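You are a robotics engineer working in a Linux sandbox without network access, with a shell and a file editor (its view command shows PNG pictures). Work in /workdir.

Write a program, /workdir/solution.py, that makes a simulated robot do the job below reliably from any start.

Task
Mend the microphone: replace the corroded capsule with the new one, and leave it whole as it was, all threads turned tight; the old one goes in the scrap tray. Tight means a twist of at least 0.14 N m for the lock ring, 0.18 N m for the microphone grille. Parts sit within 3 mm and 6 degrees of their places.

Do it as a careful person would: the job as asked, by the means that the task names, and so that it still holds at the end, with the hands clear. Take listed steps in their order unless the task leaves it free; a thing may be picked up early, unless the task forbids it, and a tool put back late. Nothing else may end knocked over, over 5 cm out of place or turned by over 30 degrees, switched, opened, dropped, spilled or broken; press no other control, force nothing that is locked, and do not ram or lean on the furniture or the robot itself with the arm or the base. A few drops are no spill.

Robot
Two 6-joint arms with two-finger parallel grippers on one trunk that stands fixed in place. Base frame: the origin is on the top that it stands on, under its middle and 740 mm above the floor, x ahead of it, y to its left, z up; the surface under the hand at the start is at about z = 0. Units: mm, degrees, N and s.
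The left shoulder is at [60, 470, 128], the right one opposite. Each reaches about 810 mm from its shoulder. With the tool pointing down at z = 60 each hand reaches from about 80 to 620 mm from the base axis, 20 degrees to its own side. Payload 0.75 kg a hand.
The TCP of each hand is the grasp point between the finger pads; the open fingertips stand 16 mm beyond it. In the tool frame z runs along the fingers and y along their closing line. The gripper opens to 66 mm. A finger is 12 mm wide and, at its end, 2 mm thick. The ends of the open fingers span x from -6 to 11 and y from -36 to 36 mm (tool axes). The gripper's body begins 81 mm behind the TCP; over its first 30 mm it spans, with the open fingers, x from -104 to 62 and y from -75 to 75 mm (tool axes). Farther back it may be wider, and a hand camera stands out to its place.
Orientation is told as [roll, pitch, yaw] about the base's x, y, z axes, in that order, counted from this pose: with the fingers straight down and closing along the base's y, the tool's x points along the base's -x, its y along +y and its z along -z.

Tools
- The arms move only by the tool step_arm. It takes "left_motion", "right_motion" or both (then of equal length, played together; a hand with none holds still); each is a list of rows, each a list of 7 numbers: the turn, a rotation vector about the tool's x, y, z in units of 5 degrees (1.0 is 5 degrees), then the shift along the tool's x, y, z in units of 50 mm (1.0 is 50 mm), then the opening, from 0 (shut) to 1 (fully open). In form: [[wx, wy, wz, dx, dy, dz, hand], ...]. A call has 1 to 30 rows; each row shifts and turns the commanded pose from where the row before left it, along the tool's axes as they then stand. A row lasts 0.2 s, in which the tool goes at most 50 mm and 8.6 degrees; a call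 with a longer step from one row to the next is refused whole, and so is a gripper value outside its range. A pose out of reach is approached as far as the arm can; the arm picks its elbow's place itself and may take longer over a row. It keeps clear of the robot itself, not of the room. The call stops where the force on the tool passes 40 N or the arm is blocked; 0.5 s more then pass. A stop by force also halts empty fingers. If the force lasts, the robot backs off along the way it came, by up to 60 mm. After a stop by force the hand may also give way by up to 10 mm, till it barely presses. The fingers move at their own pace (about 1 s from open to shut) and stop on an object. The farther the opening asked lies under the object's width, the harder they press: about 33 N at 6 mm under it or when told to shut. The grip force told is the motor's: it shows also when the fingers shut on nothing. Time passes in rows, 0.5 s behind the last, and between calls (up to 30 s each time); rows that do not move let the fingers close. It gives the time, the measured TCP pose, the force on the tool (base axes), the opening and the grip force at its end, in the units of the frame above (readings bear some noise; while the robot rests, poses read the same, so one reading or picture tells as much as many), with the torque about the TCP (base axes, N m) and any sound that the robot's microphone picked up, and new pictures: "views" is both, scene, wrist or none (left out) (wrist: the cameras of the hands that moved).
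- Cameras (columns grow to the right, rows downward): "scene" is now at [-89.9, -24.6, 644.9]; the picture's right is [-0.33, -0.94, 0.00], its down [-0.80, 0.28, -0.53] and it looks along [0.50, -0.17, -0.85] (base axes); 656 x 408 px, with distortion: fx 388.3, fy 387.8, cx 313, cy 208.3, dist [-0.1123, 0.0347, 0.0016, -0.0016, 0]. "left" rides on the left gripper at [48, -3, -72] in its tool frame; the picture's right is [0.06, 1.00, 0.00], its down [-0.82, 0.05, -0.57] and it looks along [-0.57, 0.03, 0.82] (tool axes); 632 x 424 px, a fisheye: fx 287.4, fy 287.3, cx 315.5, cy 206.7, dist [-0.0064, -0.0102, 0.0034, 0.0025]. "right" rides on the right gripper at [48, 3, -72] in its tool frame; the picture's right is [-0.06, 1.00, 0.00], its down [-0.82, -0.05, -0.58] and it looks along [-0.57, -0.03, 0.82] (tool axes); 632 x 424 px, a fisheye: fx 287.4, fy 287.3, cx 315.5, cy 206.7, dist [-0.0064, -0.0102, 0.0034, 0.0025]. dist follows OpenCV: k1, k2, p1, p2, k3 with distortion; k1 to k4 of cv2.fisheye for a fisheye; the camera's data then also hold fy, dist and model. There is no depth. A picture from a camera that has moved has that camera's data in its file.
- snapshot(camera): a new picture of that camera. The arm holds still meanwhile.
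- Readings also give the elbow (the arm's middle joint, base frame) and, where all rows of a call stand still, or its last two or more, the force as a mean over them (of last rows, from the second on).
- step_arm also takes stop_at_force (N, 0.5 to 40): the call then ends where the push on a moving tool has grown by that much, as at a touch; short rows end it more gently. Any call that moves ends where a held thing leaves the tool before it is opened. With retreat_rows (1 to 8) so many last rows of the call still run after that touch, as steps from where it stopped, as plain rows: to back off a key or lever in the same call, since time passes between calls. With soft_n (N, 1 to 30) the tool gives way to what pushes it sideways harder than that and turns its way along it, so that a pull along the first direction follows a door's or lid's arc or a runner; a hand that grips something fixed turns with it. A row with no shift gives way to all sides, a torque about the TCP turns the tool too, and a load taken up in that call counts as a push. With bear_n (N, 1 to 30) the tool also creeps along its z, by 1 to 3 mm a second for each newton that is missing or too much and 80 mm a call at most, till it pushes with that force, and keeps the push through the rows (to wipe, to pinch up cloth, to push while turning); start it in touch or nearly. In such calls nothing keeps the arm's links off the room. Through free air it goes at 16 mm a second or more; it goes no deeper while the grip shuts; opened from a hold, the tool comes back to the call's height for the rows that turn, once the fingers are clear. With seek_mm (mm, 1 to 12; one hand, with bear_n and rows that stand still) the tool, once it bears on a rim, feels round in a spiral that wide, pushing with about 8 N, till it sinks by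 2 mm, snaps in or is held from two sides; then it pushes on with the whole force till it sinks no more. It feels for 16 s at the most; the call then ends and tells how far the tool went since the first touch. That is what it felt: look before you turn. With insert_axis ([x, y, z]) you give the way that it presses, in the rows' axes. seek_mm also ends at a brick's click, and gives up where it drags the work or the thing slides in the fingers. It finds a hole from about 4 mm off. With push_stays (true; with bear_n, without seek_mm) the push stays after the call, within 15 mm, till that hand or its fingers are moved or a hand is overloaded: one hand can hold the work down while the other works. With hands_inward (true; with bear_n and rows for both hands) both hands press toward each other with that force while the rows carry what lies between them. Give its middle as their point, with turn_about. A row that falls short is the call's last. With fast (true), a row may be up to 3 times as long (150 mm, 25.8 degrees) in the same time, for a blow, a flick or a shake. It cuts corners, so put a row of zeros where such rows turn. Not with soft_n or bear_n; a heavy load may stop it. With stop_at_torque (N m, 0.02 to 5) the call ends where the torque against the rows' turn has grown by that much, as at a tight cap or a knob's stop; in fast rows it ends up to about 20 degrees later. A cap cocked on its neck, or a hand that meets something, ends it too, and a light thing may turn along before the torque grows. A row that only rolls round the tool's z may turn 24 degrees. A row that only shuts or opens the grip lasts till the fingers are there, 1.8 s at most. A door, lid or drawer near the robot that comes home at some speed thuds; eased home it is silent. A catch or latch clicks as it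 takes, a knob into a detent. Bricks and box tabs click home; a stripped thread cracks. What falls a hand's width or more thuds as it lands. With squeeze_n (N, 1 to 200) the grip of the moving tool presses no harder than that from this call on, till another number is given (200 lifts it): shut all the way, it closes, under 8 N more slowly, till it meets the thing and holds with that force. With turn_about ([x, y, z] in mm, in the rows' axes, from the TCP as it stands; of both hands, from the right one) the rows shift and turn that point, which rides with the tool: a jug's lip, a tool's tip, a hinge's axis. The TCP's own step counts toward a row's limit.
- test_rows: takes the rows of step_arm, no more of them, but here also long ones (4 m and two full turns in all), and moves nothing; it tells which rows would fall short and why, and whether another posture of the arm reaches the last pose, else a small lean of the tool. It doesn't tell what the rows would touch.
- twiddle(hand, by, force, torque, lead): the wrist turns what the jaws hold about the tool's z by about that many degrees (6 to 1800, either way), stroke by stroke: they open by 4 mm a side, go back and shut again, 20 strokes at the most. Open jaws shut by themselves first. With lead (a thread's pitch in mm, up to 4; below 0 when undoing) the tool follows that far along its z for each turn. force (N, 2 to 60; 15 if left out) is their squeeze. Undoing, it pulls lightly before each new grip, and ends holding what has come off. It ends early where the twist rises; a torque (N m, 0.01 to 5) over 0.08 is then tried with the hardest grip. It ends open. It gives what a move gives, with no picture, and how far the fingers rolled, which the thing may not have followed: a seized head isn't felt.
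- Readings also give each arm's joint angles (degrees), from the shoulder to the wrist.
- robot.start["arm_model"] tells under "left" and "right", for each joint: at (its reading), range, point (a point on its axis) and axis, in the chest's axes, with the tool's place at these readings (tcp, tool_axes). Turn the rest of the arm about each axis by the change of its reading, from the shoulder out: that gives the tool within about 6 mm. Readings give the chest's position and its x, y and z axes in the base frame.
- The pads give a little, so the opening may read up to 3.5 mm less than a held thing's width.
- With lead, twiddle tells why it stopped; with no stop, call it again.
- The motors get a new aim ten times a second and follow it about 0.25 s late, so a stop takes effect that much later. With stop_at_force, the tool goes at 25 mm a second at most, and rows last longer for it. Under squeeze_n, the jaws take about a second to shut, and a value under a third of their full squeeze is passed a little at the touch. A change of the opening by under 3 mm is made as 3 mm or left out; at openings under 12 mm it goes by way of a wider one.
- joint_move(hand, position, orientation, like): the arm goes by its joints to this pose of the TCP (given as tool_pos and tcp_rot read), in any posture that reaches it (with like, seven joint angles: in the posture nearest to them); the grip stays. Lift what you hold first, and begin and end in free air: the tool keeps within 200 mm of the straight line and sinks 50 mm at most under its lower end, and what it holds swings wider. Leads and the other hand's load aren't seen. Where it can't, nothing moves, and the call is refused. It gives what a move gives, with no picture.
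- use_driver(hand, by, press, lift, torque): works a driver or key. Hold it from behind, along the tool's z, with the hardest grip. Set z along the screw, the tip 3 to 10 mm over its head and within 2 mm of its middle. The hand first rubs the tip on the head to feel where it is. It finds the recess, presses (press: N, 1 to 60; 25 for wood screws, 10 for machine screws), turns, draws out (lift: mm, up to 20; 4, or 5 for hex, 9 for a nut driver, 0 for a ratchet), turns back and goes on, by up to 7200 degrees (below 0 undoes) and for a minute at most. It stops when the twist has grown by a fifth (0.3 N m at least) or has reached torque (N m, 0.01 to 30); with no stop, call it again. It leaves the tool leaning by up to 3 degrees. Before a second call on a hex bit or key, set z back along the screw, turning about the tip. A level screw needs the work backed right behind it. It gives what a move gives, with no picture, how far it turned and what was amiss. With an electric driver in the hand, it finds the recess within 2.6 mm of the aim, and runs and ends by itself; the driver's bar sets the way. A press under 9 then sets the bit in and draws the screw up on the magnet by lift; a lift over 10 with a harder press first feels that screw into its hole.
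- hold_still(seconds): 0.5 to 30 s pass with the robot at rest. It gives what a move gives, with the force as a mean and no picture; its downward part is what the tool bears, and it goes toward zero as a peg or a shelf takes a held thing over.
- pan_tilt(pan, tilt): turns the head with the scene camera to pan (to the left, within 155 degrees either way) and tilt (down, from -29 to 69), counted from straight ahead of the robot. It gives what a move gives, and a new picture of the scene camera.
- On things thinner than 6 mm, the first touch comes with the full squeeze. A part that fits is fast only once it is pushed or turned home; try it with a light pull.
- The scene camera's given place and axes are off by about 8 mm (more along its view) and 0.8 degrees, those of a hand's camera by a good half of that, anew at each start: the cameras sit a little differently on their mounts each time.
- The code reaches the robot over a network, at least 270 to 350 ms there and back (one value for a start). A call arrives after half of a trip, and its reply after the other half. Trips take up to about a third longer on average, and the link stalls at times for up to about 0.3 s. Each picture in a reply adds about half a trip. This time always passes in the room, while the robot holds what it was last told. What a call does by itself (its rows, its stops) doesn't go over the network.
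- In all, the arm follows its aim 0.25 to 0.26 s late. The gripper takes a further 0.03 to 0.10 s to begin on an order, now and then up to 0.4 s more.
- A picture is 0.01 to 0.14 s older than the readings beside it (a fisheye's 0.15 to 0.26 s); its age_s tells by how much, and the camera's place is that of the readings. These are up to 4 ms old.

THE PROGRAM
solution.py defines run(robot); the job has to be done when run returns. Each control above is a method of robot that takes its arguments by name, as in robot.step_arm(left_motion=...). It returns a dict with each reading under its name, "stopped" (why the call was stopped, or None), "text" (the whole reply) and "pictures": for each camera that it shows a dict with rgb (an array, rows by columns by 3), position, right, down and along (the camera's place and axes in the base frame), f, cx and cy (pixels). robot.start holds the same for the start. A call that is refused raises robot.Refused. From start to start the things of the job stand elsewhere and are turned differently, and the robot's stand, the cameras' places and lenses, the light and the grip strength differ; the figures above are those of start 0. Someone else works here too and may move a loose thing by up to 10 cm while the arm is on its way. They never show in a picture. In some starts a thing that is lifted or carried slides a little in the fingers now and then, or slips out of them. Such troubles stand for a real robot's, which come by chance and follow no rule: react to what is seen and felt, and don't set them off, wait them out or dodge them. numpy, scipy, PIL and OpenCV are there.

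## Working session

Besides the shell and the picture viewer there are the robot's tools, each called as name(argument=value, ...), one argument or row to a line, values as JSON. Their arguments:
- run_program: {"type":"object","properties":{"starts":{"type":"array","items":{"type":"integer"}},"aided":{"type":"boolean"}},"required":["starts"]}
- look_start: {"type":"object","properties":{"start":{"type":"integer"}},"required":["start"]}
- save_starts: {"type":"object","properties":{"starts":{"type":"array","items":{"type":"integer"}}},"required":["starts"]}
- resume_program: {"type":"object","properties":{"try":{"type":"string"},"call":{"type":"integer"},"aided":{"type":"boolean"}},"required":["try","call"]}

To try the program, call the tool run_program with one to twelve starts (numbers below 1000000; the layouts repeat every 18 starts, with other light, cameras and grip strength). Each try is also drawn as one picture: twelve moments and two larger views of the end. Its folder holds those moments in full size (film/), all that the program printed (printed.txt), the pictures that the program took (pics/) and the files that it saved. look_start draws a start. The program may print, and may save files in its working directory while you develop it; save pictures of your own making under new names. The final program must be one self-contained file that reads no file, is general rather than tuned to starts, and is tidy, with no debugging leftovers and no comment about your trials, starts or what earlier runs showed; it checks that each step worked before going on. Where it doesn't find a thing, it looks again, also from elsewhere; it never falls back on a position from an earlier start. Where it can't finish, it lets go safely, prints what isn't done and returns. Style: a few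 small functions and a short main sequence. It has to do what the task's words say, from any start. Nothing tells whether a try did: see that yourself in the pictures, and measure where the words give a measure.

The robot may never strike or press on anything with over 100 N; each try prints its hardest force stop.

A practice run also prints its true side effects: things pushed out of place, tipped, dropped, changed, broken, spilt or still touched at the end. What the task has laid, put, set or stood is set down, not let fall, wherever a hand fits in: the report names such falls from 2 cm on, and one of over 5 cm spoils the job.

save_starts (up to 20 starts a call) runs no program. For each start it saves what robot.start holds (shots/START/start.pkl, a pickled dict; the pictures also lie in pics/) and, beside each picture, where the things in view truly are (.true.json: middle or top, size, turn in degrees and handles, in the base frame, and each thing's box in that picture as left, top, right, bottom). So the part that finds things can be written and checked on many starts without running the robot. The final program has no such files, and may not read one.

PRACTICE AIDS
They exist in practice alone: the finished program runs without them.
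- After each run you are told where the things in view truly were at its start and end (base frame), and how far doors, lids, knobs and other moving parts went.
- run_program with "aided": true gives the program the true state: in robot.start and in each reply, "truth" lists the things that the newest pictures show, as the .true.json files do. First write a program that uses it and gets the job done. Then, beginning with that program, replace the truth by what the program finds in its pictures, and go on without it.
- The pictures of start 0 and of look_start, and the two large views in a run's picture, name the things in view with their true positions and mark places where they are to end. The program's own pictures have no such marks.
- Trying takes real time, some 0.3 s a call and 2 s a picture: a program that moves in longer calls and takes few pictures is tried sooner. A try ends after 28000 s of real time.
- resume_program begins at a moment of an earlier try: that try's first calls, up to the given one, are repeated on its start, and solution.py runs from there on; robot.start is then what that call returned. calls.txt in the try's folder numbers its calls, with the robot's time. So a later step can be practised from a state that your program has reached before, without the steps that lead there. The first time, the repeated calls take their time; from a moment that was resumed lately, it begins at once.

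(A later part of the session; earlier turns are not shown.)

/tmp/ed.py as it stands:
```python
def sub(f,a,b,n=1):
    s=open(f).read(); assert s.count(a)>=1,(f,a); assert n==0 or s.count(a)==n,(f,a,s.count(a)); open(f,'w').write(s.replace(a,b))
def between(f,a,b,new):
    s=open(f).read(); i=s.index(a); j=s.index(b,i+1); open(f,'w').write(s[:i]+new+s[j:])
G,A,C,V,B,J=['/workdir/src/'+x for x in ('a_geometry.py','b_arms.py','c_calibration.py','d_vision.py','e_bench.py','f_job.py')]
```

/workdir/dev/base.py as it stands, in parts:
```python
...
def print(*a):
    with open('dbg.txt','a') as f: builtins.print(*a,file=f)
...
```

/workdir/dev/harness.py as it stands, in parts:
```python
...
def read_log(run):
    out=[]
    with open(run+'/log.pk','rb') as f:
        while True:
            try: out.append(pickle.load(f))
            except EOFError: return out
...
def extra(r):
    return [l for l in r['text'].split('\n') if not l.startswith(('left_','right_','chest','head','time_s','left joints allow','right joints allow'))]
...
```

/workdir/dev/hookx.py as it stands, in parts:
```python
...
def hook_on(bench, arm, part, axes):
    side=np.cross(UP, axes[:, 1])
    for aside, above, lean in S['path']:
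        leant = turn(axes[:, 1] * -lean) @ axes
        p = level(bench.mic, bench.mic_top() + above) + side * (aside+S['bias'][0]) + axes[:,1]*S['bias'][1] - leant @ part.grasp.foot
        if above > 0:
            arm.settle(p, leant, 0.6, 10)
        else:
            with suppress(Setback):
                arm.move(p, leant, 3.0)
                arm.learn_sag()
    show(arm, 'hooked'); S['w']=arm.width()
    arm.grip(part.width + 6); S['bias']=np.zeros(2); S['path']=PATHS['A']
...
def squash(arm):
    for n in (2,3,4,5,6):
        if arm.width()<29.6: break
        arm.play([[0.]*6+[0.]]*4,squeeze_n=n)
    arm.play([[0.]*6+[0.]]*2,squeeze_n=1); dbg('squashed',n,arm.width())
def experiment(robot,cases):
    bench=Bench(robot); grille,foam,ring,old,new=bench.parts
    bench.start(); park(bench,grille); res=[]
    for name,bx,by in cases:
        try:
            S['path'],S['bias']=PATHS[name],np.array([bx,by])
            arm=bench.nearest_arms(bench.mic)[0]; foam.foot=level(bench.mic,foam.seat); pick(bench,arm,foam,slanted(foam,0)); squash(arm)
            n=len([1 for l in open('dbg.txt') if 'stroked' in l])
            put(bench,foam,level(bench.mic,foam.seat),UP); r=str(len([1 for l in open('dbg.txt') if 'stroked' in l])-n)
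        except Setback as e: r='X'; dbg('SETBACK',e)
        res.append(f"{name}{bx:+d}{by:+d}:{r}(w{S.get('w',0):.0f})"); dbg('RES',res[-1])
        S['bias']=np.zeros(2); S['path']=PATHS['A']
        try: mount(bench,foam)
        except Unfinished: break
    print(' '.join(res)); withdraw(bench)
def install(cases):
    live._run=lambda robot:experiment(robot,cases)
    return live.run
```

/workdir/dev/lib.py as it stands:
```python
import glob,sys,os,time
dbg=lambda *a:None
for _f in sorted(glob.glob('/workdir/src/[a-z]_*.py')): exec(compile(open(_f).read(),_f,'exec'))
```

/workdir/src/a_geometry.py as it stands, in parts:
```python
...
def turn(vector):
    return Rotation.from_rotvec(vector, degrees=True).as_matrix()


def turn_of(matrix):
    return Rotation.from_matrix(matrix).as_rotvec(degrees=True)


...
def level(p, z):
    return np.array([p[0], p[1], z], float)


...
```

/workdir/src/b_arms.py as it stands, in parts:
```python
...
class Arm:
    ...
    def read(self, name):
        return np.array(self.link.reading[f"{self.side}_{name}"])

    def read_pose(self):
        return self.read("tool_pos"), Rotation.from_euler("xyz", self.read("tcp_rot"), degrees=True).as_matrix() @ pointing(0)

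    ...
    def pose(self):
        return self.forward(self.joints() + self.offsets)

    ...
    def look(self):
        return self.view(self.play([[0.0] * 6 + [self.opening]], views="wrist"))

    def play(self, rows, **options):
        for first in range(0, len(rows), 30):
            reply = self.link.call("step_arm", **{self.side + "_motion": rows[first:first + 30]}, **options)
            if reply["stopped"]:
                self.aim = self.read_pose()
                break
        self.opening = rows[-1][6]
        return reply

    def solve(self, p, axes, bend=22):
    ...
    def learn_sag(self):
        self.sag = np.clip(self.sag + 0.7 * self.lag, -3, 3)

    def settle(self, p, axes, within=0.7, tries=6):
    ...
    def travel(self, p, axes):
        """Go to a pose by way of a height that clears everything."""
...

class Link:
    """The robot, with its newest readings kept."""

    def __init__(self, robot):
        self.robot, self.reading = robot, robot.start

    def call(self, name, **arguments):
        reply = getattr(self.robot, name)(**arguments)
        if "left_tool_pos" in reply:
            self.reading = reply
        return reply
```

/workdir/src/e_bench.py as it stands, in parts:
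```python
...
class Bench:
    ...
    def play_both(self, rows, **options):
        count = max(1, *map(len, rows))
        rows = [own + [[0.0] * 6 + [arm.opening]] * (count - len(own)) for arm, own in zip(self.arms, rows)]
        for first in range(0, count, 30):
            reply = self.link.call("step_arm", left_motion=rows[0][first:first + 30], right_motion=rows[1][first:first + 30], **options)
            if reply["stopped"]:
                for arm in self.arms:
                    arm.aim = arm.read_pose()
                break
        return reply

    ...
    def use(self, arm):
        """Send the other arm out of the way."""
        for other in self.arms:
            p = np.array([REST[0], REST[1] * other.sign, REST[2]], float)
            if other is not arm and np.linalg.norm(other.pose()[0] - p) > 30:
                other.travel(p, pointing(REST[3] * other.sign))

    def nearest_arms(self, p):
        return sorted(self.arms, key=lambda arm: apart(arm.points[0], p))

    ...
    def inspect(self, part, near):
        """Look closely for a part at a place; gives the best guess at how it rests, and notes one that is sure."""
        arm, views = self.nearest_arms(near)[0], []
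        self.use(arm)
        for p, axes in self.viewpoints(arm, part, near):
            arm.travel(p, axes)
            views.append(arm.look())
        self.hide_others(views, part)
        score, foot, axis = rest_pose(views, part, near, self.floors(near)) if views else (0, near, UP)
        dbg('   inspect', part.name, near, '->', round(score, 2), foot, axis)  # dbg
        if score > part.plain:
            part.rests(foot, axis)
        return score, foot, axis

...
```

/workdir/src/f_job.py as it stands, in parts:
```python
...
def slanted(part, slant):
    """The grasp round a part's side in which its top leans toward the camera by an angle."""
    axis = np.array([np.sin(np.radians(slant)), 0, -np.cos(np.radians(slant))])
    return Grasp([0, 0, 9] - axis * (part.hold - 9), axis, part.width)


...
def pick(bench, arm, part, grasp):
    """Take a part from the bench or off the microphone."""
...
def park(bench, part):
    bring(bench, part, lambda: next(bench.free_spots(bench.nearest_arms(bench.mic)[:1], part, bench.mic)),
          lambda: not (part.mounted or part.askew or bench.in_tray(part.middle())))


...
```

```bash
cd /workdir && cat > /tmp/aim2.py <<'EOF'
import sys; sys.path.insert(0,'/workdir/dev')
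from off import *
for run in sorted(glob.glob('runs/0[345]*_start*')):
    if int(run[5:8])<35 or not os.path.exists(run+'/log.pk'): continue
    log=read_log(run)
    if len(log)<300: continue
    class Rb: start=fat(log[0][2])
    link=Link(Rb); out=[]
    for side in ('left','right'):
        link.reading=Rb.start; arm=Arm(link,side); p,R=arm.read_pose(); yaws=[]
        for i,(n,k,r) in enumerate(log[1:],1):
            if 'left_tool_pos' not in r: continue
            link.reading=r; rows=k.get(side+'_motion',[])
            for row in rows:
                p=p+R@np.array(row[3:6])*50; R=R@turn(np.array(row[:3])*5)
            if rows and (r['stopped'] or side+' hand out of reach' in r['text']): p,R=arm.read_pose()
            q,Q=arm.read_pose()
            if rows and q[2]>190 and k.get('views'): yaws.append((i,turn_of(R.T@Q)[2],np.linalg.norm(p-q)))
        y=np.array(yaws); j=abs(y[:,1]).argmax(); m=y[:,2].argmax(); out.append(f'{side[0]} yaw {y[j,1]:.1f}@{y[j,0]:.0f} pos {y[m,2]:.0f}@{y[m,0]:.0f}')
    print(run[5:],*out,'SHORT'*any('out of reach' in e[2].get('text','') for e in log))
EOF
python /tmp/aim2.py
```

```text
035_start18 l yaw 0.6@632 pos 9@390 r yaw -1.7@632 pos 8@630 
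035_start19 l yaw -0.8@277 pos 7@127 r yaw 0.4@12 pos 4@179 
035_start20 l yaw -1.7@397 pos 10@681 r yaw 0.6@689 pos 7@221 
035_start21 l yaw -1.0@355 pos 9@355 r yaw 0.5@264 pos 5@264 
035_start23 l yaw -0.7@12 pos 6@224 r yaw -0.6@224 pos 6@226 
035_start27 l yaw -0.9@14 pos 6@6 r yaw 0.7@12 pos 7@103 
035_start30 l yaw -1.9@445 pos 11@432 r yaw -0.5@544 pos 4@546 
035_start33 l yaw 0.5@223 pos 5@261 r yaw -0.7@223 pos 13@328 
037_start1001 l yaw -2.1@493 pos 12@488 r yaw 0.7@12 pos 9@497 
037_start1002 l yaw -2.2@462 pos 13@258 r yaw 0.6@12 pos 6@458 
037_start1008 l yaw 0.7@337 pos 6@215 r yaw -2.5@438 pos 9@335 
037_start1014 l yaw -0.6@441 pos 7@445 r yaw -1.9@360 pos 8@441 
037_start1015 l yaw -2.1@475 pos 14@286 r yaw -0.6@162 pos 17@162 
037_start1017 l yaw -0.7@411 pos 7@537 r yaw -1.9@409 pos 9@292 
037_start1019 l yaw -2.4@413 pos 9@298 r yaw 0.5@409 pos 4@413 
037_start25 l yaw -2.0@426 pos 10@212 r yaw 0.8@14 pos 16@162 
038_start36 l yaw -0.6@6 pos 8@294 r yaw -0.7@94 pos 6@139 
038_start37 l yaw -1.6@474 pos 11@283 r yaw 0.6@18 pos 7@196 
038_start38 l yaw -2.1@427 pos 11@587 r yaw -0.7@475 pos 6@593 
038_start40 l yaw 0.7@592 pos 8@315 r yaw -2.1@592 pos 20@489 SHORT
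038_start41 l yaw -0.7@6 pos 5@25 r yaw -2.3@421 pos 10@532 
038_start44 l yaw -0.5@18 pos 4@99 r yaw -0.5@234 pos 7@82 
038_start45 l yaw 1.3@1030 pos 8@559 r yaw 0.7@1245 pos 15@343 SHORT
038_start46 l yaw -2.0@500 pos 14@343 r yaw -0.7@858 pos 8@613 
038_start52 l yaw -2.0@553 pos 9@676 r yaw 0.4@549 pos 5@80 
040_start2000 l yaw -2.1@474 pos 11@465 r yaw 0.5@2 pos 4@474 
045_start2002 l yaw -0.8@14 pos 16@272 r yaw 0.8@14 pos 7@92 
045_start2003 l yaw -2.4@774 pos 9@770 r yaw -2.1@772 pos 15@425 
045_start2004 l yaw -0.6@673 pos 7@255 r yaw -2.1@671 pos 13@109 
045_start2005 l yaw -1.1@467 pos 12@355 r yaw 0.8@14 pos 7@6 
045_start2006 l yaw -0.6@222 pos 6@191 r yaw 0.5@12 pos 12@118 
045_start2007 l yaw -0.7@12 pos 8@605 r yaw -1.8@584 pos 14@220 
045_start2008 l yaw -1.0@364 pos 8@368 r yaw -0.6@350 pos 6@381 
045_start2009 l yaw -0.7@162 pos 10@230 r yaw 0.7@196 pos 6@234 SHORT
049_start2002 l yaw -0.8@187 pos 15@384 r yaw 0.9@686 pos 10@231 
049_start2003 l yaw -0.7@358 pos 6@492 r yaw 0.9@500 pos 13@344 
049_start2006 l yaw -0.7@12 pos 5@737 r yaw -1.0@855 pos 17@660 
049_start2009 l yaw -0.8@374 pos 6@593 r yaw 0.7@12 pos 11@586 
050_start2010 l yaw -1.8@468 pos 10@333 r yaw 0.4@18 pos 6@464 
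050_start2011 l yaw 0.5@499 pos 4@501 r yaw 0.4@2 pos 15@493 SHORT
050_start2012 l yaw -0.6@403 pos 4@405 r yaw -1.9@317 pos 11@282 
050_start2013 l yaw -0.6@420 pos 4@6 r yaw -1.9@422 pos 11@417 
050_start2014 l yaw -2.4@414 pos 10@291 r yaw 0.6@414 pos 6@410 
050_start2015 l yaw -0.5@438 pos 4@6 r yaw -1.6@315 pos 15@433 SHORT
050_start2016 l yaw -0.5@539 pos 6@238 r yaw -1.8@352 pos 11@122 
050_start2017 l yaw -1.7@331 pos 12@433 r yaw 0.9@535 pos 6@327 
051_start2012 l yaw -0.6@12 pos 3@18 r yaw 0.4@18 pos 10@203 
051_start2016 l yaw 0.6@4 pos 4@6 r yaw 0.6@12 pos 4@142 
052_start2010 l yaw -0.8@131 pos 11@210 r yaw -0.5@4 pos 3@6 
052_start2016 l yaw -0.4@18 pos 6@499 r yaw -0.8@118 pos 7@156 SHORT
```

```bash
cd /workdir && cat > /tmp/e4.py <<'EOF'
exec(open('/tmp/ed.py').read())
between(A,"class Link:","        return reply\n",'''class Link:
    """The robot, with its newest readings kept."""

    def __init__(self, robot):
        self.robot, self.reading = robot, robot.start

    def step(self, **arguments):
        """Play rows; one that falls short ends the call just as a stop does."""
        reply = self.robot.step_arm(**arguments)
        self.reading = dict(reply, stopped=reply["stopped"] or "out of reach" * ("out of reach" in reply["text"]))
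''')
s=open(A).read(); s=s[:s.rindex("        return reply\n")]+"        return self.reading\n\n\n"; open(A,'w').write(s)
sub(A,'self.link.call("step_arm", **{','self.link.step(**{')
sub(B,'self.link.call("step_arm", left','self.link.step(left')
sub(A,'''        self.sag = np.clip(self.sag + 0.7 * self.lag, -3, 3)
''','''        """Allow for the last move's lag from now on; the roll bears no load, so its lag is an error in the commanded pose."""
        self.sag = np.clip(self.sag + 0.7 * np.r_[self.lag[:5], 0], -3, 3)
        self.aim = self.aim[0], self.aim[1] @ turn([0, 0, 0.7 * self.sign * self.lag[5]])
''')
sub(B,'''            arm.travel(p, axes)
            views.append(arm.look())
''','''            with suppress(Setback):
                arm.travel(p, axes)
                views.append(arm.look())
''')
f='/workdir/dev/hookx.py'
sub(f,"arm=bench.nearest_arms(bench.mic)[0]; foam.foot=level(bench.mic,foam.seat); pick(bench,arm,foam,slanted(foam,0)); squash(arm)","park(bench,foam); arm=bench.nearest_arms(bench.mic)[0]; bench.use(arm); foam.squeeze=3; pick(bench,arm,foam,slanted(foam,0)); foam.squeeze=1")
EOF
python /tmp/e4.py; grep -n "link.call" src/* dev/*.py; tail -18 src/b_arms.py; cat > solution.py <<'EOF'
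import sys; sys.path.insert(0,'/workdir/dev')
import hookx
run=hookx.install([('A',0,0),('A',-4,0),('B',-4,0),('A',4,0),('B',4,0),('A',0,2),('B',0,2),('B',0,0)])
EOF
```

```text
dev/core.py:168:            reply = self.link.call("step_arm", **{self.side + "_motion": rows[first:first + 30]}, **options)
dev/core.py:350:    return link.call('step_arm',**{a.side+'_motion':r for a,r in zip(arms,rows)},**o)

    def width(self):
        return float(self.read("width"))


class Link:
    """The robot, with its newest readings kept."""

    def __init__(self, robot):
        self.robot, self.reading = robot, robot.start

    def step(self, **arguments):
        """Play rows; one that falls short ends the call just as a stop does."""
        reply = self.robot.step_arm(**arguments)
        self.reading = dict(reply, stopped=reply["stopped"] or "out of reach" * ("out of reach" in reply["text"]))
        return self.reading
```

run_program(
  starts=[2016,2010],
  aided=true,
)

```text
start 2016: the program ran to its end; ended at 1116 s after 616 calls; force stops 0; side effects: none; picture: runs/053_start2016/film.png
truly, at the start (base frame, mm): desk microphone middle [275.0, -6.0, 60.0], turned -74.0 degrees; new capsule middle [91.0, 113.0, 18.0], turned -179.0 degrees; microphone grille middle [275.0, -6.0, 134.0], turned -74.0 degrees; scrap tray top [227.0, -196.0, 4.0], turned -104.0 degrees; scrap tray middle [227.0, -196.0, 15.0], turned -104.0 degrees; microphone leaflet middle [497.0, -13.0, 133.0], turned -95.0 degrees; microphone board middle [235.0, 220.0, 11.0], turned -90.0 degrees; teal t-shirt middle [472.0, -352.0, 44.0], its own corners (two of the hem, then the upper outer ends) [[378.0, -360.0, 4.0], [482.0, -334.0, 2.0], [391.0, -481.0,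 12.0], [403.0, -293.0, 1.0]], the middle of its top edge [582.0, -384.0, 4.0], 12% lying open; blue plug middle [399.0, 296.0, 15.0], turned 49.0 degrees; blue plug middle [437.0, 296.0, 15.0], turned 42.0 degrees; red plug middle [471.0, 296.0, 15.0], turned 42.0 degrees; red plug middle [509.0, 296.0, 15.0], turned 76.0 degrees; blue patch lead middle [418.0, 393.0, 11.0]; orange plug middle [543.0, 296.0, 15.0], turned 54.0 degrees
truly, at the end (base frame, mm): desk microphone middle [275.0, -6.0, 60.0], turned -74.0 degrees; new capsule middle [91.0, 113.0, 18.0], turned -179.0 degrees; foam sock middle [274.0, -7.0, 141.0], turned -46.0 degrees; lock ring middle [275.0, -6.0, 119.0], turned -74.0 degrees; microphone grille middle [147.0, -83.0, 34.0], turned 8.0 degrees; scrap tray top [227.0, -196.0, 4.0], turned -104.0 degrees; microphone board middle [235.0, 220.0, 11.0], turned -90.0 degrees; scrap tray middle [227.0, -196.0, 15.0], turned -104.0 degrees; blue plug middle [399.0, 296.0, 15.0], turned 49.0 degrees; blue patch lead middle [418.0, 393.0, 11.0]; blue plug middle [437.0, 296.0, 15.0], turned 42.0 degrees; teal t-shirt middle [472.0, -352.0, 44.0], its own corners (two of the hem, then the upper outer ends) [[378.0, -360.0, 4.0], [482.0, -334.0, 2.0], [391.0, -481.0, 12.0], [403.0, -293.0, 1.0]], the middle of its top edge [582.0, -384.0, 4.0], 12% lying open; red plug middle [471.0, 296.0, 15.0], turned 42.0 degrees; red patch lead middle [490.0, 392.0, 11.0]; short lead board middle [490.0, 360.0, 5.0], turned -90.0 degrees; red plug middle [509.0, 296.0, 15.0], turned 76.0 degrees
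A+0+0:0(w30) A-4+0:1(w31) B-4+0:1(w30) A+4+0:X(w30) B+4+0:X(w28) A+0+2:1(w36) B+0+2:1(w31) B+0+0:1(w30)

start 2010: the program ran to its end; ended at 1124 s after 616 calls; force stops 0; side effects: none; picture: runs/053_start2010/film.png
truly, at the start (base frame, mm): desk microphone middle [180.0, 2.0, 60.0], turned -73.0 degrees; new capsule middle [141.0, 154.0, 12.0], turned 63.0 degrees; microphone grille middle [180.0, 2.0, 134.0], turned -73.0 degrees; scrap tray top [266.0, -177.0, 4.0], turned -75.0 degrees; microphone board middle [285.0, 220.0, 11.0], turned -90.0 degrees; scrap tray middle [266.0, -177.0, 15.0], turned -75.0 degrees; blue plug middle [449.0, 296.0, 15.0], turned 49.0 degrees; microphone leaflet middle [552.0, 1.0, 133.0], turned -93.0 degrees; blue plug middle [487.0, 296.0, 15.0], turned 42.0 degrees; red plug middle [521.0, 296.0, 15.0], turned 42.0 degrees; red plug middle [559.0, 296.0, 15.0], turned 76.0 degrees; blue patch lead middle [468.0, 393.0, 11.0]; orange plug middle [593.0, 296.0, 15.0], turned 54.0 degrees; short lead board middle [540.0, 360.0, 5.0], turned -90.0 degrees; red patch lead middle [540.0, 392.0, 11.0]; teal t-shirt middle [522.0, -352.0, 44.0], its own corners (two of the hem, then the upper outer ends) [[428.0, -360.0, 4.0], [532.0, -334.0, 2.0], [441.0, -481.0, 12.0], [453.0, -293.0, 1.0]], the middle of its top edge [632.0, -384.0, 4.0], 12% lying open
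truly, at the end (base frame, mm): desk microphone middle [180.0, 2.0, 60.0], turned -73.0 degrees; new capsule middle [139.0, 154.0, 12.0], turned 59.0 degrees; foam sock middle [260.0, 258.0, 24.0], turned -4.0 degrees; lock ring middle [180.0, 2.0, 119.0], turned -73.0 degrees; microphone grille middle [285.0, 161.0, 43.0], turned -7.0 degrees; corroded capsule middle [180.0, 2.0, 127.0], turned -72.0 degrees; scrap tray top [266.0, -177.0, 4.0], turned -75.0 degrees; microphone board middle [285.0, 220.0, 11.0], turned -90.0 degrees; scrap tray middle [266.0, -177.0, 15.0], turned -75.0 degrees; blue plug middle [449.0, 296.0, 15.0], turned 49.0 degrees; blue patch lead middle [468.0, 393.0, 11.0]; blue plug middle [487.0, 296.0, 15.0], turned 42.0 degrees; teal t-shirt middle [522.0, -352.0, 44.0], its own corners (two of the hem, then the upper outer ends) [[428.0, -360.0, 4.0], [532.0, -334.0, 2.0], [441.0, -481.0, 12.0], [453.0, -293.0, 1.0]], the middle of its top edge [632.0, -384.0, 4.0], 12% lying open; red plug middle [521.0, 296.0, 15.0], turned 42.0 degrees; red patch lead middle [540.0, 392.0, 11.0]; short lead board middle [540.0, 360.0, 5.0], turned -90.0 degrees
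A+0+0:1(w30) A-4+0:1(w30) B-4+0:X(w29) A+4+0:X(w29)
```

```bash
cd /workdir && n=$(grep -n "RES A+4" runs/053_start2010/dbg.txt | head -1 | cut -d: -f1); sed -n "$((n-6)),\$p" runs/053_start2010/dbg.txt | grep -vE "rest |REST|mounted foam sock (8|16)|blob|fixtures| r p=|setback t|entry" | sed -E 's/ (N|G|O|R|M)\[[^ ]*//g; s/ Tz=[^ ]*//' | awk '/^      \[/{if (prev!="L") print; prev="L"; next} {prev="x"; print}'| cut -c1-140 | head -70
```

```text
      [397] 446_left F[164,134,23]-158/101
   mic [180.3    4.06] moved [-0.41  0.49] 0.9
   mounted foam sock 0 likeness -0.29 edges 0.0 [0. 0. 0.]
SETBACK the foam sock isn't on the microphone
RES A+4+0:X(w29)
      [408] 458_left F[164,134,23]-158/101
   inspect foam sock [160. 132.   0.] -> 1.25 [148.92 133.26  20.1 ] [0.99 0.14 0.  ]
SETBACK no hand can get at the foam sock
      [421] 471_left F[164,134,23]-158/101
   inspect foam sock [148.92 133.26  20.1 ] -> 1.25 [167.38 119.82  23.52] [-0.26  0.96  0.  ]
CARRY foam sock left -45 [167.38 119.82  23.52] [-0.26  0.96  0.  ] -> [228.  244.    8.5] [0. 0. 1.]
      [434] 485_left F[164,134,23]-158/101
   part foam sock score 1.46 flipped 0 [164.75 124.03  23.52] [-0.24  0.97  0.  ] moved [-2.63  4.21]
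[439] closed on foam sock t=832 l p=[158.7 146.4  28.4] tw=-136 F=[-1.4 -1.3  2.1] w=34.3 g=0.6  
SETBACK a move was stopped: out of reach
      [442] 494_left F[226,229,194]-26/14
   in hand foam sock 0.69 shift [-1.48  1.4   9.14] pitch -0.5 ('true-tcp', array([  7.99,  -8.29, -10.86]), 14)
CARRY foam sock left -45 [164.75 124.03  23.52] [-0.24  0.97  0.  ] -> [228.  244.    8.5] [0. 0. 1.]
SETBACK a move was stopped: out of reach
      [444] 496_left F[239,235,204]-20/5
   in hand foam sock 0.73 shift [-1.49  1.39  9.46] pitch -0.3 ('true-tcp', array([ 8.08, -9.36, -9.99]), 5)
CARRY foam sock left -45 [164.75 124.03  23.52] [-0.24  0.97  0.  ] -> [228.  244.    8.5] [0. 0. 1.]
      [447] 499_left F[345,191,189]-111/84
   in hand foam sock 0.69 shift [-1.51  1.48  9.44] pitch -0.7 ('true-tcp', array([ 11.42, -10.61,  -7.28]), 84)
[458] lowered 154.0 t=871 l p=[271.6 224.5 185.6] tw=59 F=[ 1.2 -2.1 -2.9] w=33.5 g=1.3  
[469] lowered 156.5 t=886 l p=[269.9 225.5 188.2] tw=60 F=[ 1.4 -0.6 -2.8] w=33.5 g=0.5  
[480] lowered 150.2 t=902 l p=[269.8 226.3 181.8] tw=58 F=[ 2.3 -0.5 -2.3] w=33.5 g=0.9  
[491] lowered 156.8 t=918 l p=[268.8 223.  188.5] tw=62 F=[ 1.4 -1.5 -2.1] w=33.5 g=1.2  
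[502] lowered 158.4 t=933 l p=[268.8 222.3 190.1] tw=63 F=[ 1.6 -1.3 -2.8] w=33.5 g=0.8  
[513] lowered 151.7 t=949 l p=[270.5 222.9 183.4] tw=59 F=[ 1.2 -1.7 -2.8] w=33.5 g=1.0  
[524] lowered 153.5 t=964 l p=[270.5 226.9 185.2] tw=58 F=[ 2.1 -1.6 -1.5] w=33.5 g=0.8  
[535] lowered 155.7 t=979 l p=[268.4 226.1 187.4] tw=61 F=[ 1.1 -0.6 -2.6] w=33.5 g=1.0  
[546] lowered 148.3 t=995 l p=[269.4 228.5 179.9] tw=56 F=[ 1.4 -0.9 -3.6] w=33.5 g=0.2  
SETBACK something lies under the foam sock
      [547] 602_left F[278,219,170]-87/56
   in hand foam sock 0.73 shift [-1.88  1.42  9.34] pitch -0.6 ('true-tcp', array([  9.15,  -9.09, -10.14]), 56)
SETBACK a move was stopped: out of reach
      [549] 604_left F[219,177,211]-131/87
   in hand foam sock 0.8 shift [-2.07  1.36  9.7 ] pitch -1.0 ('true-tcp', array([  8.17, -11.3 ,  -8.48]), 87)
SETBACK a move was stopped: out of reach
      [551] 606_left F[210,302,237]-15/49
   in hand foam sock 0.72 shift [-2.25  1.42  9.74] pitch -0.7 ('true-tcp', array([  8.  ,   1.41, -12.6 ]), 49)
SETBACK a move was stopped: out of reach
      [553] 608_left F[206,297,255]-17/49
   in hand foam sock 0.62 shift [-1.44  1.48  8.35] pitch 0.1 ('true-tcp', array([ 10.58, -12.04,  -2.14]), 49)
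SETBACK a move was stopped: out of reach
      [555] 610_left F[205,297,253]-18/49
   in hand foam sock 0.63 shift [-1.7   1.61  8.84] pitch -0.3 ('true-tcp', array([  9.9 , -12.01,  -1.43]), 49)
SETBACK a move was stopped: out of reach
      [557] 612_left F[205,297,253]-18/49
   in hand foam sock 0.58 shift [-1.96  1.5   9.27] pitch -0.7 ('true-tcp', array([ 10.01, -12.01,  -1.63]), 49)
SETBACK a move was stopped: out of reach
      [559] 614_left F[205,297,253]-18/49
   in hand foam sock 0.62 shift [-1.9   1.53  9.21] pitch -0.5 ('true-tcp', array([ 10.01, -12.01,  -1.63]), 49)
SETBACK a move was stopped: out of reach
      [561] 616_left F[204,297,252]-19/48
   in hand foam sock 0.66 shift [-1.95  1.49  9.26] pitch -0.7 ('true-tcp', array([ 10.1 , -11.97,  -1.28]), 48)
SETBACK a move was stopped: out of reach
      [563] 618_left F[204,297,253]-19/48
   in hand foam sock 0.57 shift [-1.88  1.52  9.2 ] pitch -0.7 ('true-tcp', array([ 10.02, -12.01,  -0.06]), 48)
SETBACK a move was stopped: out of reach
      [565] 621_left F[203,297,254]-19/49
   in hand foam sock 0.64 shift [-1.78  1.57  8.96] pitch -0.4 ('true-tcp', array([  9.21, -12.31,  -0.14]), 49)
SETBACK a move was stopped: out of reach
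      [567] 623_left F[204,297,254]-19/49
   in hand foam sock 0.63 shift [-1.88  1.52  9.24] pitch -0.6 ('true-tcp', array([ 10.03, -12.46,   0.25]), 49)
SETBACK a move was stopped: out of reach
      [569] 625_left F[202,296,252]-20/48
   in hand foam sock 0.58 shift [-2.03  1.5   9.42] pitch -0.8 ('true-tcp', array([  8.98, -12.07,   0.05]), 48)
SETBACK a move was stopped: out of reach
```

```bash
cd /workdir && python - <<'EOF'
import sys; sys.path.insert(0,'/workdir/dev')
from harness import *
log=read_log('runs/053_start2010')
for n in list(range(439,449))+[548,550,552,554]:
    k,r=log[n][1:]; s='left'; rows=k[s+'_motion']
    print(n,len(rows),np.round(np.sum(rows,0)[:6]*[5,5,5,50,50,50]),r[s+'_joint angles'],r[s+'_tool_pos'],[x[58:] for x in extra(r)])
EOF
```

```text
439 1 [0. 0. 0. 0. 0. 0.] [63.6, -1.1, 0.0, 151.9, -49.2, -22.7, -135.6] [156.2, 145.1, 30.9] []
440 8 [  -0.   -1.    0.  128.   45. -115.] [62.8, -28.8, 0.0, 134.0, -149.0, -36.6, -29.0] [154.0, 152.7, 200.1] []
441 25 [  31.   78. -166.   66.   -9.  -43.] [62.7, -44.2, 0.0, 144.5, 162.1, -33.2, -174.7] [215.9, 241.4, 198.9] ['row 24 (row 24: joint 6 at its end (1 is at the shoulder); short by 5.0 mm and 6.0 degrees)']
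442 1 [0. 0. 0. 0. 0. 0.] [62.7, -44.2, 0.0, 144.4, 162.1, -33.2, -174.7] [215.8, 241.2, 199.3] []
443 16 [  5.   1. -19.  -6.  14.  -0.] [51.8, -46.0, 0.0, 145.2, -175.8, -29.1, 170.3] [227.0, 246.6, 208.2] ['row 16 (row 16: joint 4 at its end (1 is at the shoulder); short by 1.0 mm and 6.0 degrees)']
444 1 [0. 0. 0. 0. 0. 0.] [51.8, -46.0, 0.0, 145.1, -175.9, -29.1, 170.3] [227.2, 246.6, 208.4] []
445 1 [ 4.  6.  2.  0. -0.  1.] [47.2, -42.6, 0.0, 140.8, -165.7, -37.2, 156.8] [227.5, 245.5, 207.4] []
446 16 [  2.   5. 121.  27.  66.  71.] [36.0, -18.7, 0.0, 128.3, -145.4, -31.8, 8.5] [327.2, 202.2, 192.3] []
447 1 [0. 0. 0. 0. 0. 0.] [36.0, -18.7, 0.0, 128.2, -145.3, -31.8, 8.5] [327.7, 201.6, 193.2] []
448 12 [ -7.   5. -79.  33. -49.  22.] [29.3, -12.3, 0.0, 133.0, -133.1, -28.2, 68.9] [349.2, 228.9, 135.3] []
548 11 [  3.  -1.  83. -52.  66. -26.] [60.3, -32.2, 0.0, 131.0, -175.5, -41.6, 26.0] [206.5, 191.7, 214.6] ['row 10 (row 10: joint 4 at its end (1 is at the shoulder); short by 10.0 mm and 8.0 degrees)']
550 29 [ 61. 116. -74.  87.  16. -75.] [75.5, -33.2, 0.0, 121.0, 152.4, -89.6, -175.4] [198.3, 305.8, 246.6] ['row 26 (row 26: joint 6 at its end (1 is at the shoulder); short by 5.0 mm and 7.0 degrees)']
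552 30 [ 47. -52. -37.   2.  10. -11.] [65.3, -81.8, 0.0, 169.8, 82.7, -18.0, -106.7] [199.2, 312.9, 254.7] ["row 16 (row 16: the arm can't take that pose from this posture; short by 1.0 mm and 3.0 degrees)"]
554 21 [ 57.  75. -32.   6.   2. -10.] [58.2, -81.9, 0.0, 170.0, 76.4, -10.3, -100.5] [198.8, 312.1, 254.4] ["row 1 (row 1: the arm can't take that pose from this posture; short by 1.0 mm and 4.0 degrees)"]
```

```bash
cd /workdir; wc -l src/*; cat src/a_geometry.py src/b_arms.py
```

```text
  114 src/a_geometry.py
  212 src/b_arms.py
  125 src/c_calibration.py
  256 src/d_vision.py
  230 src/e_bench.py
  448 src/f_job.py
    6 src/head.txt
 1391 total
from contextlib import suppress
from dataclasses import dataclass
from itertools import product
from typing import NamedTuple

import cv2
import numpy as np
from scipy.optimize import least_squares
from scipy.spatial import cKDTree
from scipy.spatial.transform import Rotation

UP = np.array([0.0, 0.0, 1.0])
JOINTS = [0, 1, 3, 4, 5, 6]
FINGERTIPS = np.array([[8.7, -32.6, 15.8], [8.7, 33.4, 15.8]])
SAFE, HOVER, MARGIN = 205.0, 66.0, 6.0
LIGHT, MEDIUM = 6, 10
PLAY = np.array([0.08, 0.55, 0.42, 0.12, 0.2, 0.1])


# ---------------------------------------------------------------- geometry

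def turn(vector):
    return Rotation.from_rotvec(vector, degrees=True).as_matrix()


def turn_of(matrix):
    return Rotation.from_matrix(matrix).as_rotvec(degrees=True)


def unit(v):
    return v / np.linalg.norm(v, axis=-1, keepdims=True)


def wrapped(angle):
    return (angle + 180) % 360 - 180


def apart(a, b):
    """Distance as seen from above."""
    return np.linalg.norm((a - b)[..., :2], axis=-1)


def level(p, z):
    return np.array([p[0], p[1], z], float)


def pointing(yaw, lean=0.0, sway=0.0):
    """Tool axes: fingers down, camera facing yaw, then leant ahead and swayed sideways."""
    return turn(UP * yaw) @ np.diag([-1.0, 1.0, -1.0]) @ turn([0, -lean, 0]) @ turn([sway, 0, 0])


def blur(image, sigma):
    return cv2.GaussianBlur(image, (0, 0), sigma)


class View:
    """A picture with its lens and the camera's place."""

    def __init__(self, picture):
        self.lens = picture
        self.rgb = np.asarray(picture["rgb"])
        self.smooth = blur(self.rgb.astype(np.float32), 0.8)
        self.place = np.array(picture["position"], float)
        self.axes = Rotation.from_matrix(np.array([picture[k] for k in ("right", "down", "along")]).T).as_matrix()
        self.focal = np.array([picture["f"], picture.get("fy", picture["f"])])
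        self.centre = np.array([picture["cx"], picture["cy"]])
        self.dist = np.array(picture.get("dist", np.zeros(5)), float)
        self.fisheye = picture.get("model") == "fisheye"

    def pixels(self, points):
        """Where points of the base frame show; far outside the picture if they don't."""
        x, y, z = np.moveaxis((points - self.place) @ self.axes, -1, 0)
        k, r = self.dist, np.hypot(x, y) + 1e-9
        t = np.arctan2(r, z)
        if self.fisheye:
            s = t * np.polyval([*k[3::-1], 1], t * t) / r
            uv = np.stack([x * s, y * s], -1)
        else:
            x, y = x / np.maximum(z, 1), y / np.maximum(z, 1)
            q = x * x + y * y
            s = np.polyval([k[4], k[1], k[0], 1], q)
            uv = np.stack([x * s + 2 * k[2] * x * y + k[3] * (q + 2 * x * x),
                           y * s + 2 * k[3] * x * y + k[2] * (q + 2 * y * y)], -1)
        return np.where((t < 1.08)[..., None], uv * self.focal + self.centre, -1e3)

    def rays(self, pixels):
        d = (np.atleast_2d(pixels) - self.centre) / self.focal
        if self.fisheye:
            r = t = np.linalg.norm(d, axis=1) + 1e-9
            for _ in range(6):
                t = r / np.polyval([*self.dist[3::-1], 1], t * t)
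            local = np.c_[d * (np.sin(t) / r)[:, None], np.cos(t)]
        else:
            d = cv2.undistortPoints(d[:, None], np.eye(3), self.dist)[:, 0]
            local = unit(np.c_[d, np.ones(len(d))])
        return local @ self.axes.T

    def on_level(self, pixels, z):
        rays = self.rays(pixels)
        return self.place + rays * ((z - self.place[2]) / rays[:, 2])[:, None]

    def in_hand(self, points):
        return self.tool[0] + points @ self.tool[1].T

    def sample(self, image, points):
        uv = self.pixels(points).astype(np.float32)
        return cv2.remap(image, uv[..., 0], uv[..., 1], cv2.INTER_LINEAR)


def level_grid(x0, x1, y0, y1, z, step=1.0):
    x, y = np.meshgrid(np.arange(x0, x1, step), np.arange(y0, y1, step), indexing="ij")
    return np.dstack([x, y, np.full(x.shape, float(z))])


# ---------------------------------------------------------------- arms

class Setback(Exception):
    """A step went wrong; it may be tried again after a new look."""


class Arm:
    """One arm. Poses are true ones: the readings corrected by what calibrate() finds."""

    def __init__(self, link, side):
        self.link, self.side, self.sign = link, side, 1 if side == "left" else -1
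        start = link.reading
        model = start["arm_model"][side]
        chest = np.array(start["chest position"])
        self.at = np.array(model["at"])[JOINTS]
        self.limits = np.array(model["range"])[JOINTS]
        self.points = np.array(model["point"])[JOINTS] + chest
        self.hinges = unit(np.array(model["axis"])[JOINTS])
        self.home = np.array(model["tcp"]) + chest, Rotation.from_matrix(np.array(model["tool_axes"]).T).as_matrix()
        self.offsets = np.zeros(6)
        view, (p, axes) = View(start["pictures"][side]), self.read_pose()
        self.mount = axes.T @ (view.place - p), axes.T @ view.axes
        self.aim = p, axes
        self.sag = self.lag = np.zeros(6)
        self.opening = 1.0

    def read(self, name):
        return np.array(self.link.reading[f"{self.side}_{name}"])

    def read_pose(self):
        return self.read("tool_pos"), Rotation.from_euler("xyz", self.read("tcp_rot"), degrees=True).as_matrix() @ pointing(0)

    def forward(self, q, with_slopes=False):
        axes, shift, points, hinges = np.eye(3), np.zeros(3), [], []
        for point, hinge, step in zip(self.points, self.hinges, turn(self.hinges * (q - self.at)[:, None])):
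            points.append(axes @ point + shift)
            hinges.append(axes @ hinge)
            shift, axes = shift + axes @ (point - step @ point), axes @ step
        p, axes = axes @ self.home[0] + shift, axes @ self.home[1]
        if with_slopes:
            return p, axes, np.c_[np.radians(np.cross(hinges, p - np.array(points))), hinges].T
        return p, axes

    def inverse(self, p, axes, q):
        """Joint angles near q for a pose, or None if it is out of reach."""
        for _ in range(60):
            at, facing, slopes = self.forward(q, True)
            miss = np.r_[p - at, turn_of(axes @ facing.T)]
            if abs(miss).max() < 0.01:
                return q
            step = np.linalg.solve(slopes.T @ slopes + 1e-4 * np.eye(6), slopes.T @ miss)
            q = q + step * min(1, 15 / abs(step).max())
        return None

    def joints(self):
        rough = self.read("joint angles")[JOINTS]
        fine = self.inverse(*self.read_pose(), rough)
        return rough if fine is None else fine

    def pose(self):
        return self.forward(self.joints() + self.offsets)

    def place_camera(self, view):
        p, axes = self.forward(view.joints + self.offsets)
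        view.place, view.axes = p + axes @ self.mount[0], axes @ self.mount[1]
        view.tool = p, axes
        return view

    def view(self, reply):
        view = View(reply["pictures"][self.side])
        view.arm, view.joints = self, self.joints()
        return self.place_camera(view)

    def look(self):
        return self.view(self.play([[0.0] * 6 + [self.opening]], views="wrist"))

    def play(self, rows, **options):
        for first in range(0, len(rows), 30):
            reply = self.link.step(**{self.side + "_motion": rows[first:first + 30]}, **options)
            if reply["stopped"]:
                self.aim = self.read_pose()
                break
        self.opening = rows[-1][6]
        return reply

    def solve(self, p, axes, bend=22):
        """Joint angles for a pose, within the joints' ranges and with the elbow up and bent, or None."""
        bearing = self.bearing(p)
        twist = wrapped(np.degrees(np.arctan2(-axes[0, 1], axes[1, 1])) - bearing)
        q = self.inverse(p, axes, np.array([-self.sign * bearing, 10, 65, 0, 105, self.sign * twist]))
        if q is not None:
            q = wrapped(q - self.offsets)
            if (q > self.limits[:, 0] + [6, 6, bend, 6, 120, 3]).all() and (q < self.limits[:, 1] - 3).all():
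                return q
        return None

    def bearing(self, p):
        """The direction from the shoulder to a point, as a yaw."""
        return np.degrees(np.arctan2(*(p - self.points[0])[1::-1]))

    def twist(self):
        """How far the hand is turned from the middle of its roll, anticlockwise from above."""
        return self.sign * self.joints()[5]

    def down(self, p, twist=None):
        return pointing(self.bearing(p) + (self.twist() if twist is None else twist) + self.sign * self.offsets[5])

    def rows_to(self, goal, pace=40.0):
        """Rows that take the commanded pose along a straight line to the pose of some joint angles."""
        (start, facing), end = self.aim, self.forward(goal)[0]
        now = self.joints()
        count = int(max(np.linalg.norm(end - start) / pace, 1))
        while True:
            lead = turn_of(facing @ self.forward(now)[1].T)
            way = [turn(lead * (1 - t)) @ self.forward(now + t * (goal - now))[1] for t in np.linspace(0, 1, count + 1)]
            turns = np.array([turn_of(a.T @ b) for a, b in zip(way, way[1:])])
            excess = max(np.linalg.norm(turns, axis=1).max() / 8, np.linalg.norm(end - start) / count / pace)
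            if excess <= 1:
                break
            count = int(count * excess) + 1
        self.aim = end, way[-1]
        return [[*(step / 5).tolist(), *(axes.T @ (end - start) / count / 50).tolist(), self.opening] for step, axes in zip(turns, way)]

    def move(self, p, axes, pace=40.0, goal=None):
        """One straight move that allows for the joints' friction and sag; gives how far it fell short."""
        now = self.joints()
        if goal is None:
            goal = self.inverse(p, axes, now + self.offsets)
            if goal is None:
                raise Setback("a place is out of reach")
            goal = goal - self.offsets
        if self.play(self.rows_to(goal + self.sag + PLAY * np.clip((goal - now) / 0.15, -1, 1), pace))["stopped"]:
            raise Setback("a move was stopped: " + self.link.reading["stopped"])
        self.lag = goal - self.joints()
        return self.pose()[0] - p

    def learn_sag(self):
        """Allow for the last move's lag from now on; the roll bears no load, so its lag is an error in the commanded pose."""
        self.sag = np.clip(self.sag + 0.7 * np.r_[self.lag[:5], 0], -3, 3)
        self.aim = self.aim[0], self.aim[1] @ turn([0, 0, 0.7 * self.sign * self.lag[5]])

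    def settle(self, p, axes, within=0.7, tries=6):
        """Close in on a pose, in free air."""
        for _ in range(tries):
            at, facing = self.pose()
            if apart(at, p) < within and abs(at[2] - p[2]) < within + 1.5 and np.linalg.norm(turn_of(facing @ axes.T)) < within + 0.2:
                return
            self.move(p, axes, 25.0)
            self.learn_sag()

    def descend(self, p, axes, step=12.0):
        """Go straight down in short steps; False as soon as something holds the hand up."""
        top = self.pose()[0][2]
        for z in np.linspace(top, p[2], int(abs(top - p[2]) / step) + 2)[1:]:
            short = self.move(level(p, z), axes, 8.0)[2]
            if short > 8 or short > 2.5 and self.read("wrist_force")[2] > 9:
                return False
            self.learn_sag()
        return True

    def rise(self, z, step=200.0):
        """Go straight up to a height, or a little toward the shoulder where that is out of reach."""
        p, axes = self.pose()
        if p[2] < z - 3:
            if self.inverse(level(p, z), axes, self.joints() + self.offsets) is None:
                p = p + 40 * unit(level(self.points[0] - p, 0))
            for height in np.linspace(p[2], z, int((z - p[2]) / step) + 2)[1:]:
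                self.move(level(p, height), axes, min(step, 25.0))
                self.learn_sag()

    def travel(self, p, axes):
        """Go to a pose by way of a height that clears everything."""
        over = level(p, max(p[2], SAFE))
        goal = self.solve(over, axes)
        if goal is None:
            raise Setback("a place is out of reach")
        if apart(self.pose()[0], p) > 25 or abs(goal - self.joints()).max() > 30:
            self.rise(SAFE)
            self.move(over, axes, goal=goal)
            self.learn_sag()
        if np.linalg.norm(self.pose()[0] - p) > 6:
            self.move(p, axes, 25.0)
            self.learn_sag()

    def roll(self, angle, rise=0.0, step=22.0, **options):
        """Turn the hand anticlockwise, as seen from above, about its own axis."""
        count = int(abs(angle) / step) + 1
        p, axes = self.aim
        self.aim = p - axes[:, 2] * rise, axes @ turn([0, 0, -angle])
        return self.play([[0.0, 0.0, -angle / count / 5, 0.0, 0.0, -rise / count / 50, self.opening]] * count, **options)

    def grip(self, width, **options):
        self.play([[0.0] * 6 + [float(np.clip(width / 66, 0, 1))]], **options)
        return self.width()

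    def width(self):
        return float(self.read("width"))


class Link:
    """The robot, with its newest readings kept."""

    def __init__(self, robot):
        self.robot, self.reading = robot, robot.start

    def step(self, **arguments):
        """Play rows; one that falls short ends the call just as a stop does."""
        reply = self.robot.step_arm(**arguments)
        self.reading = dict(reply, stopped=reply["stopped"] or "out of reach" * ("out of reach" in reply["text"]))
        return self.reading
```

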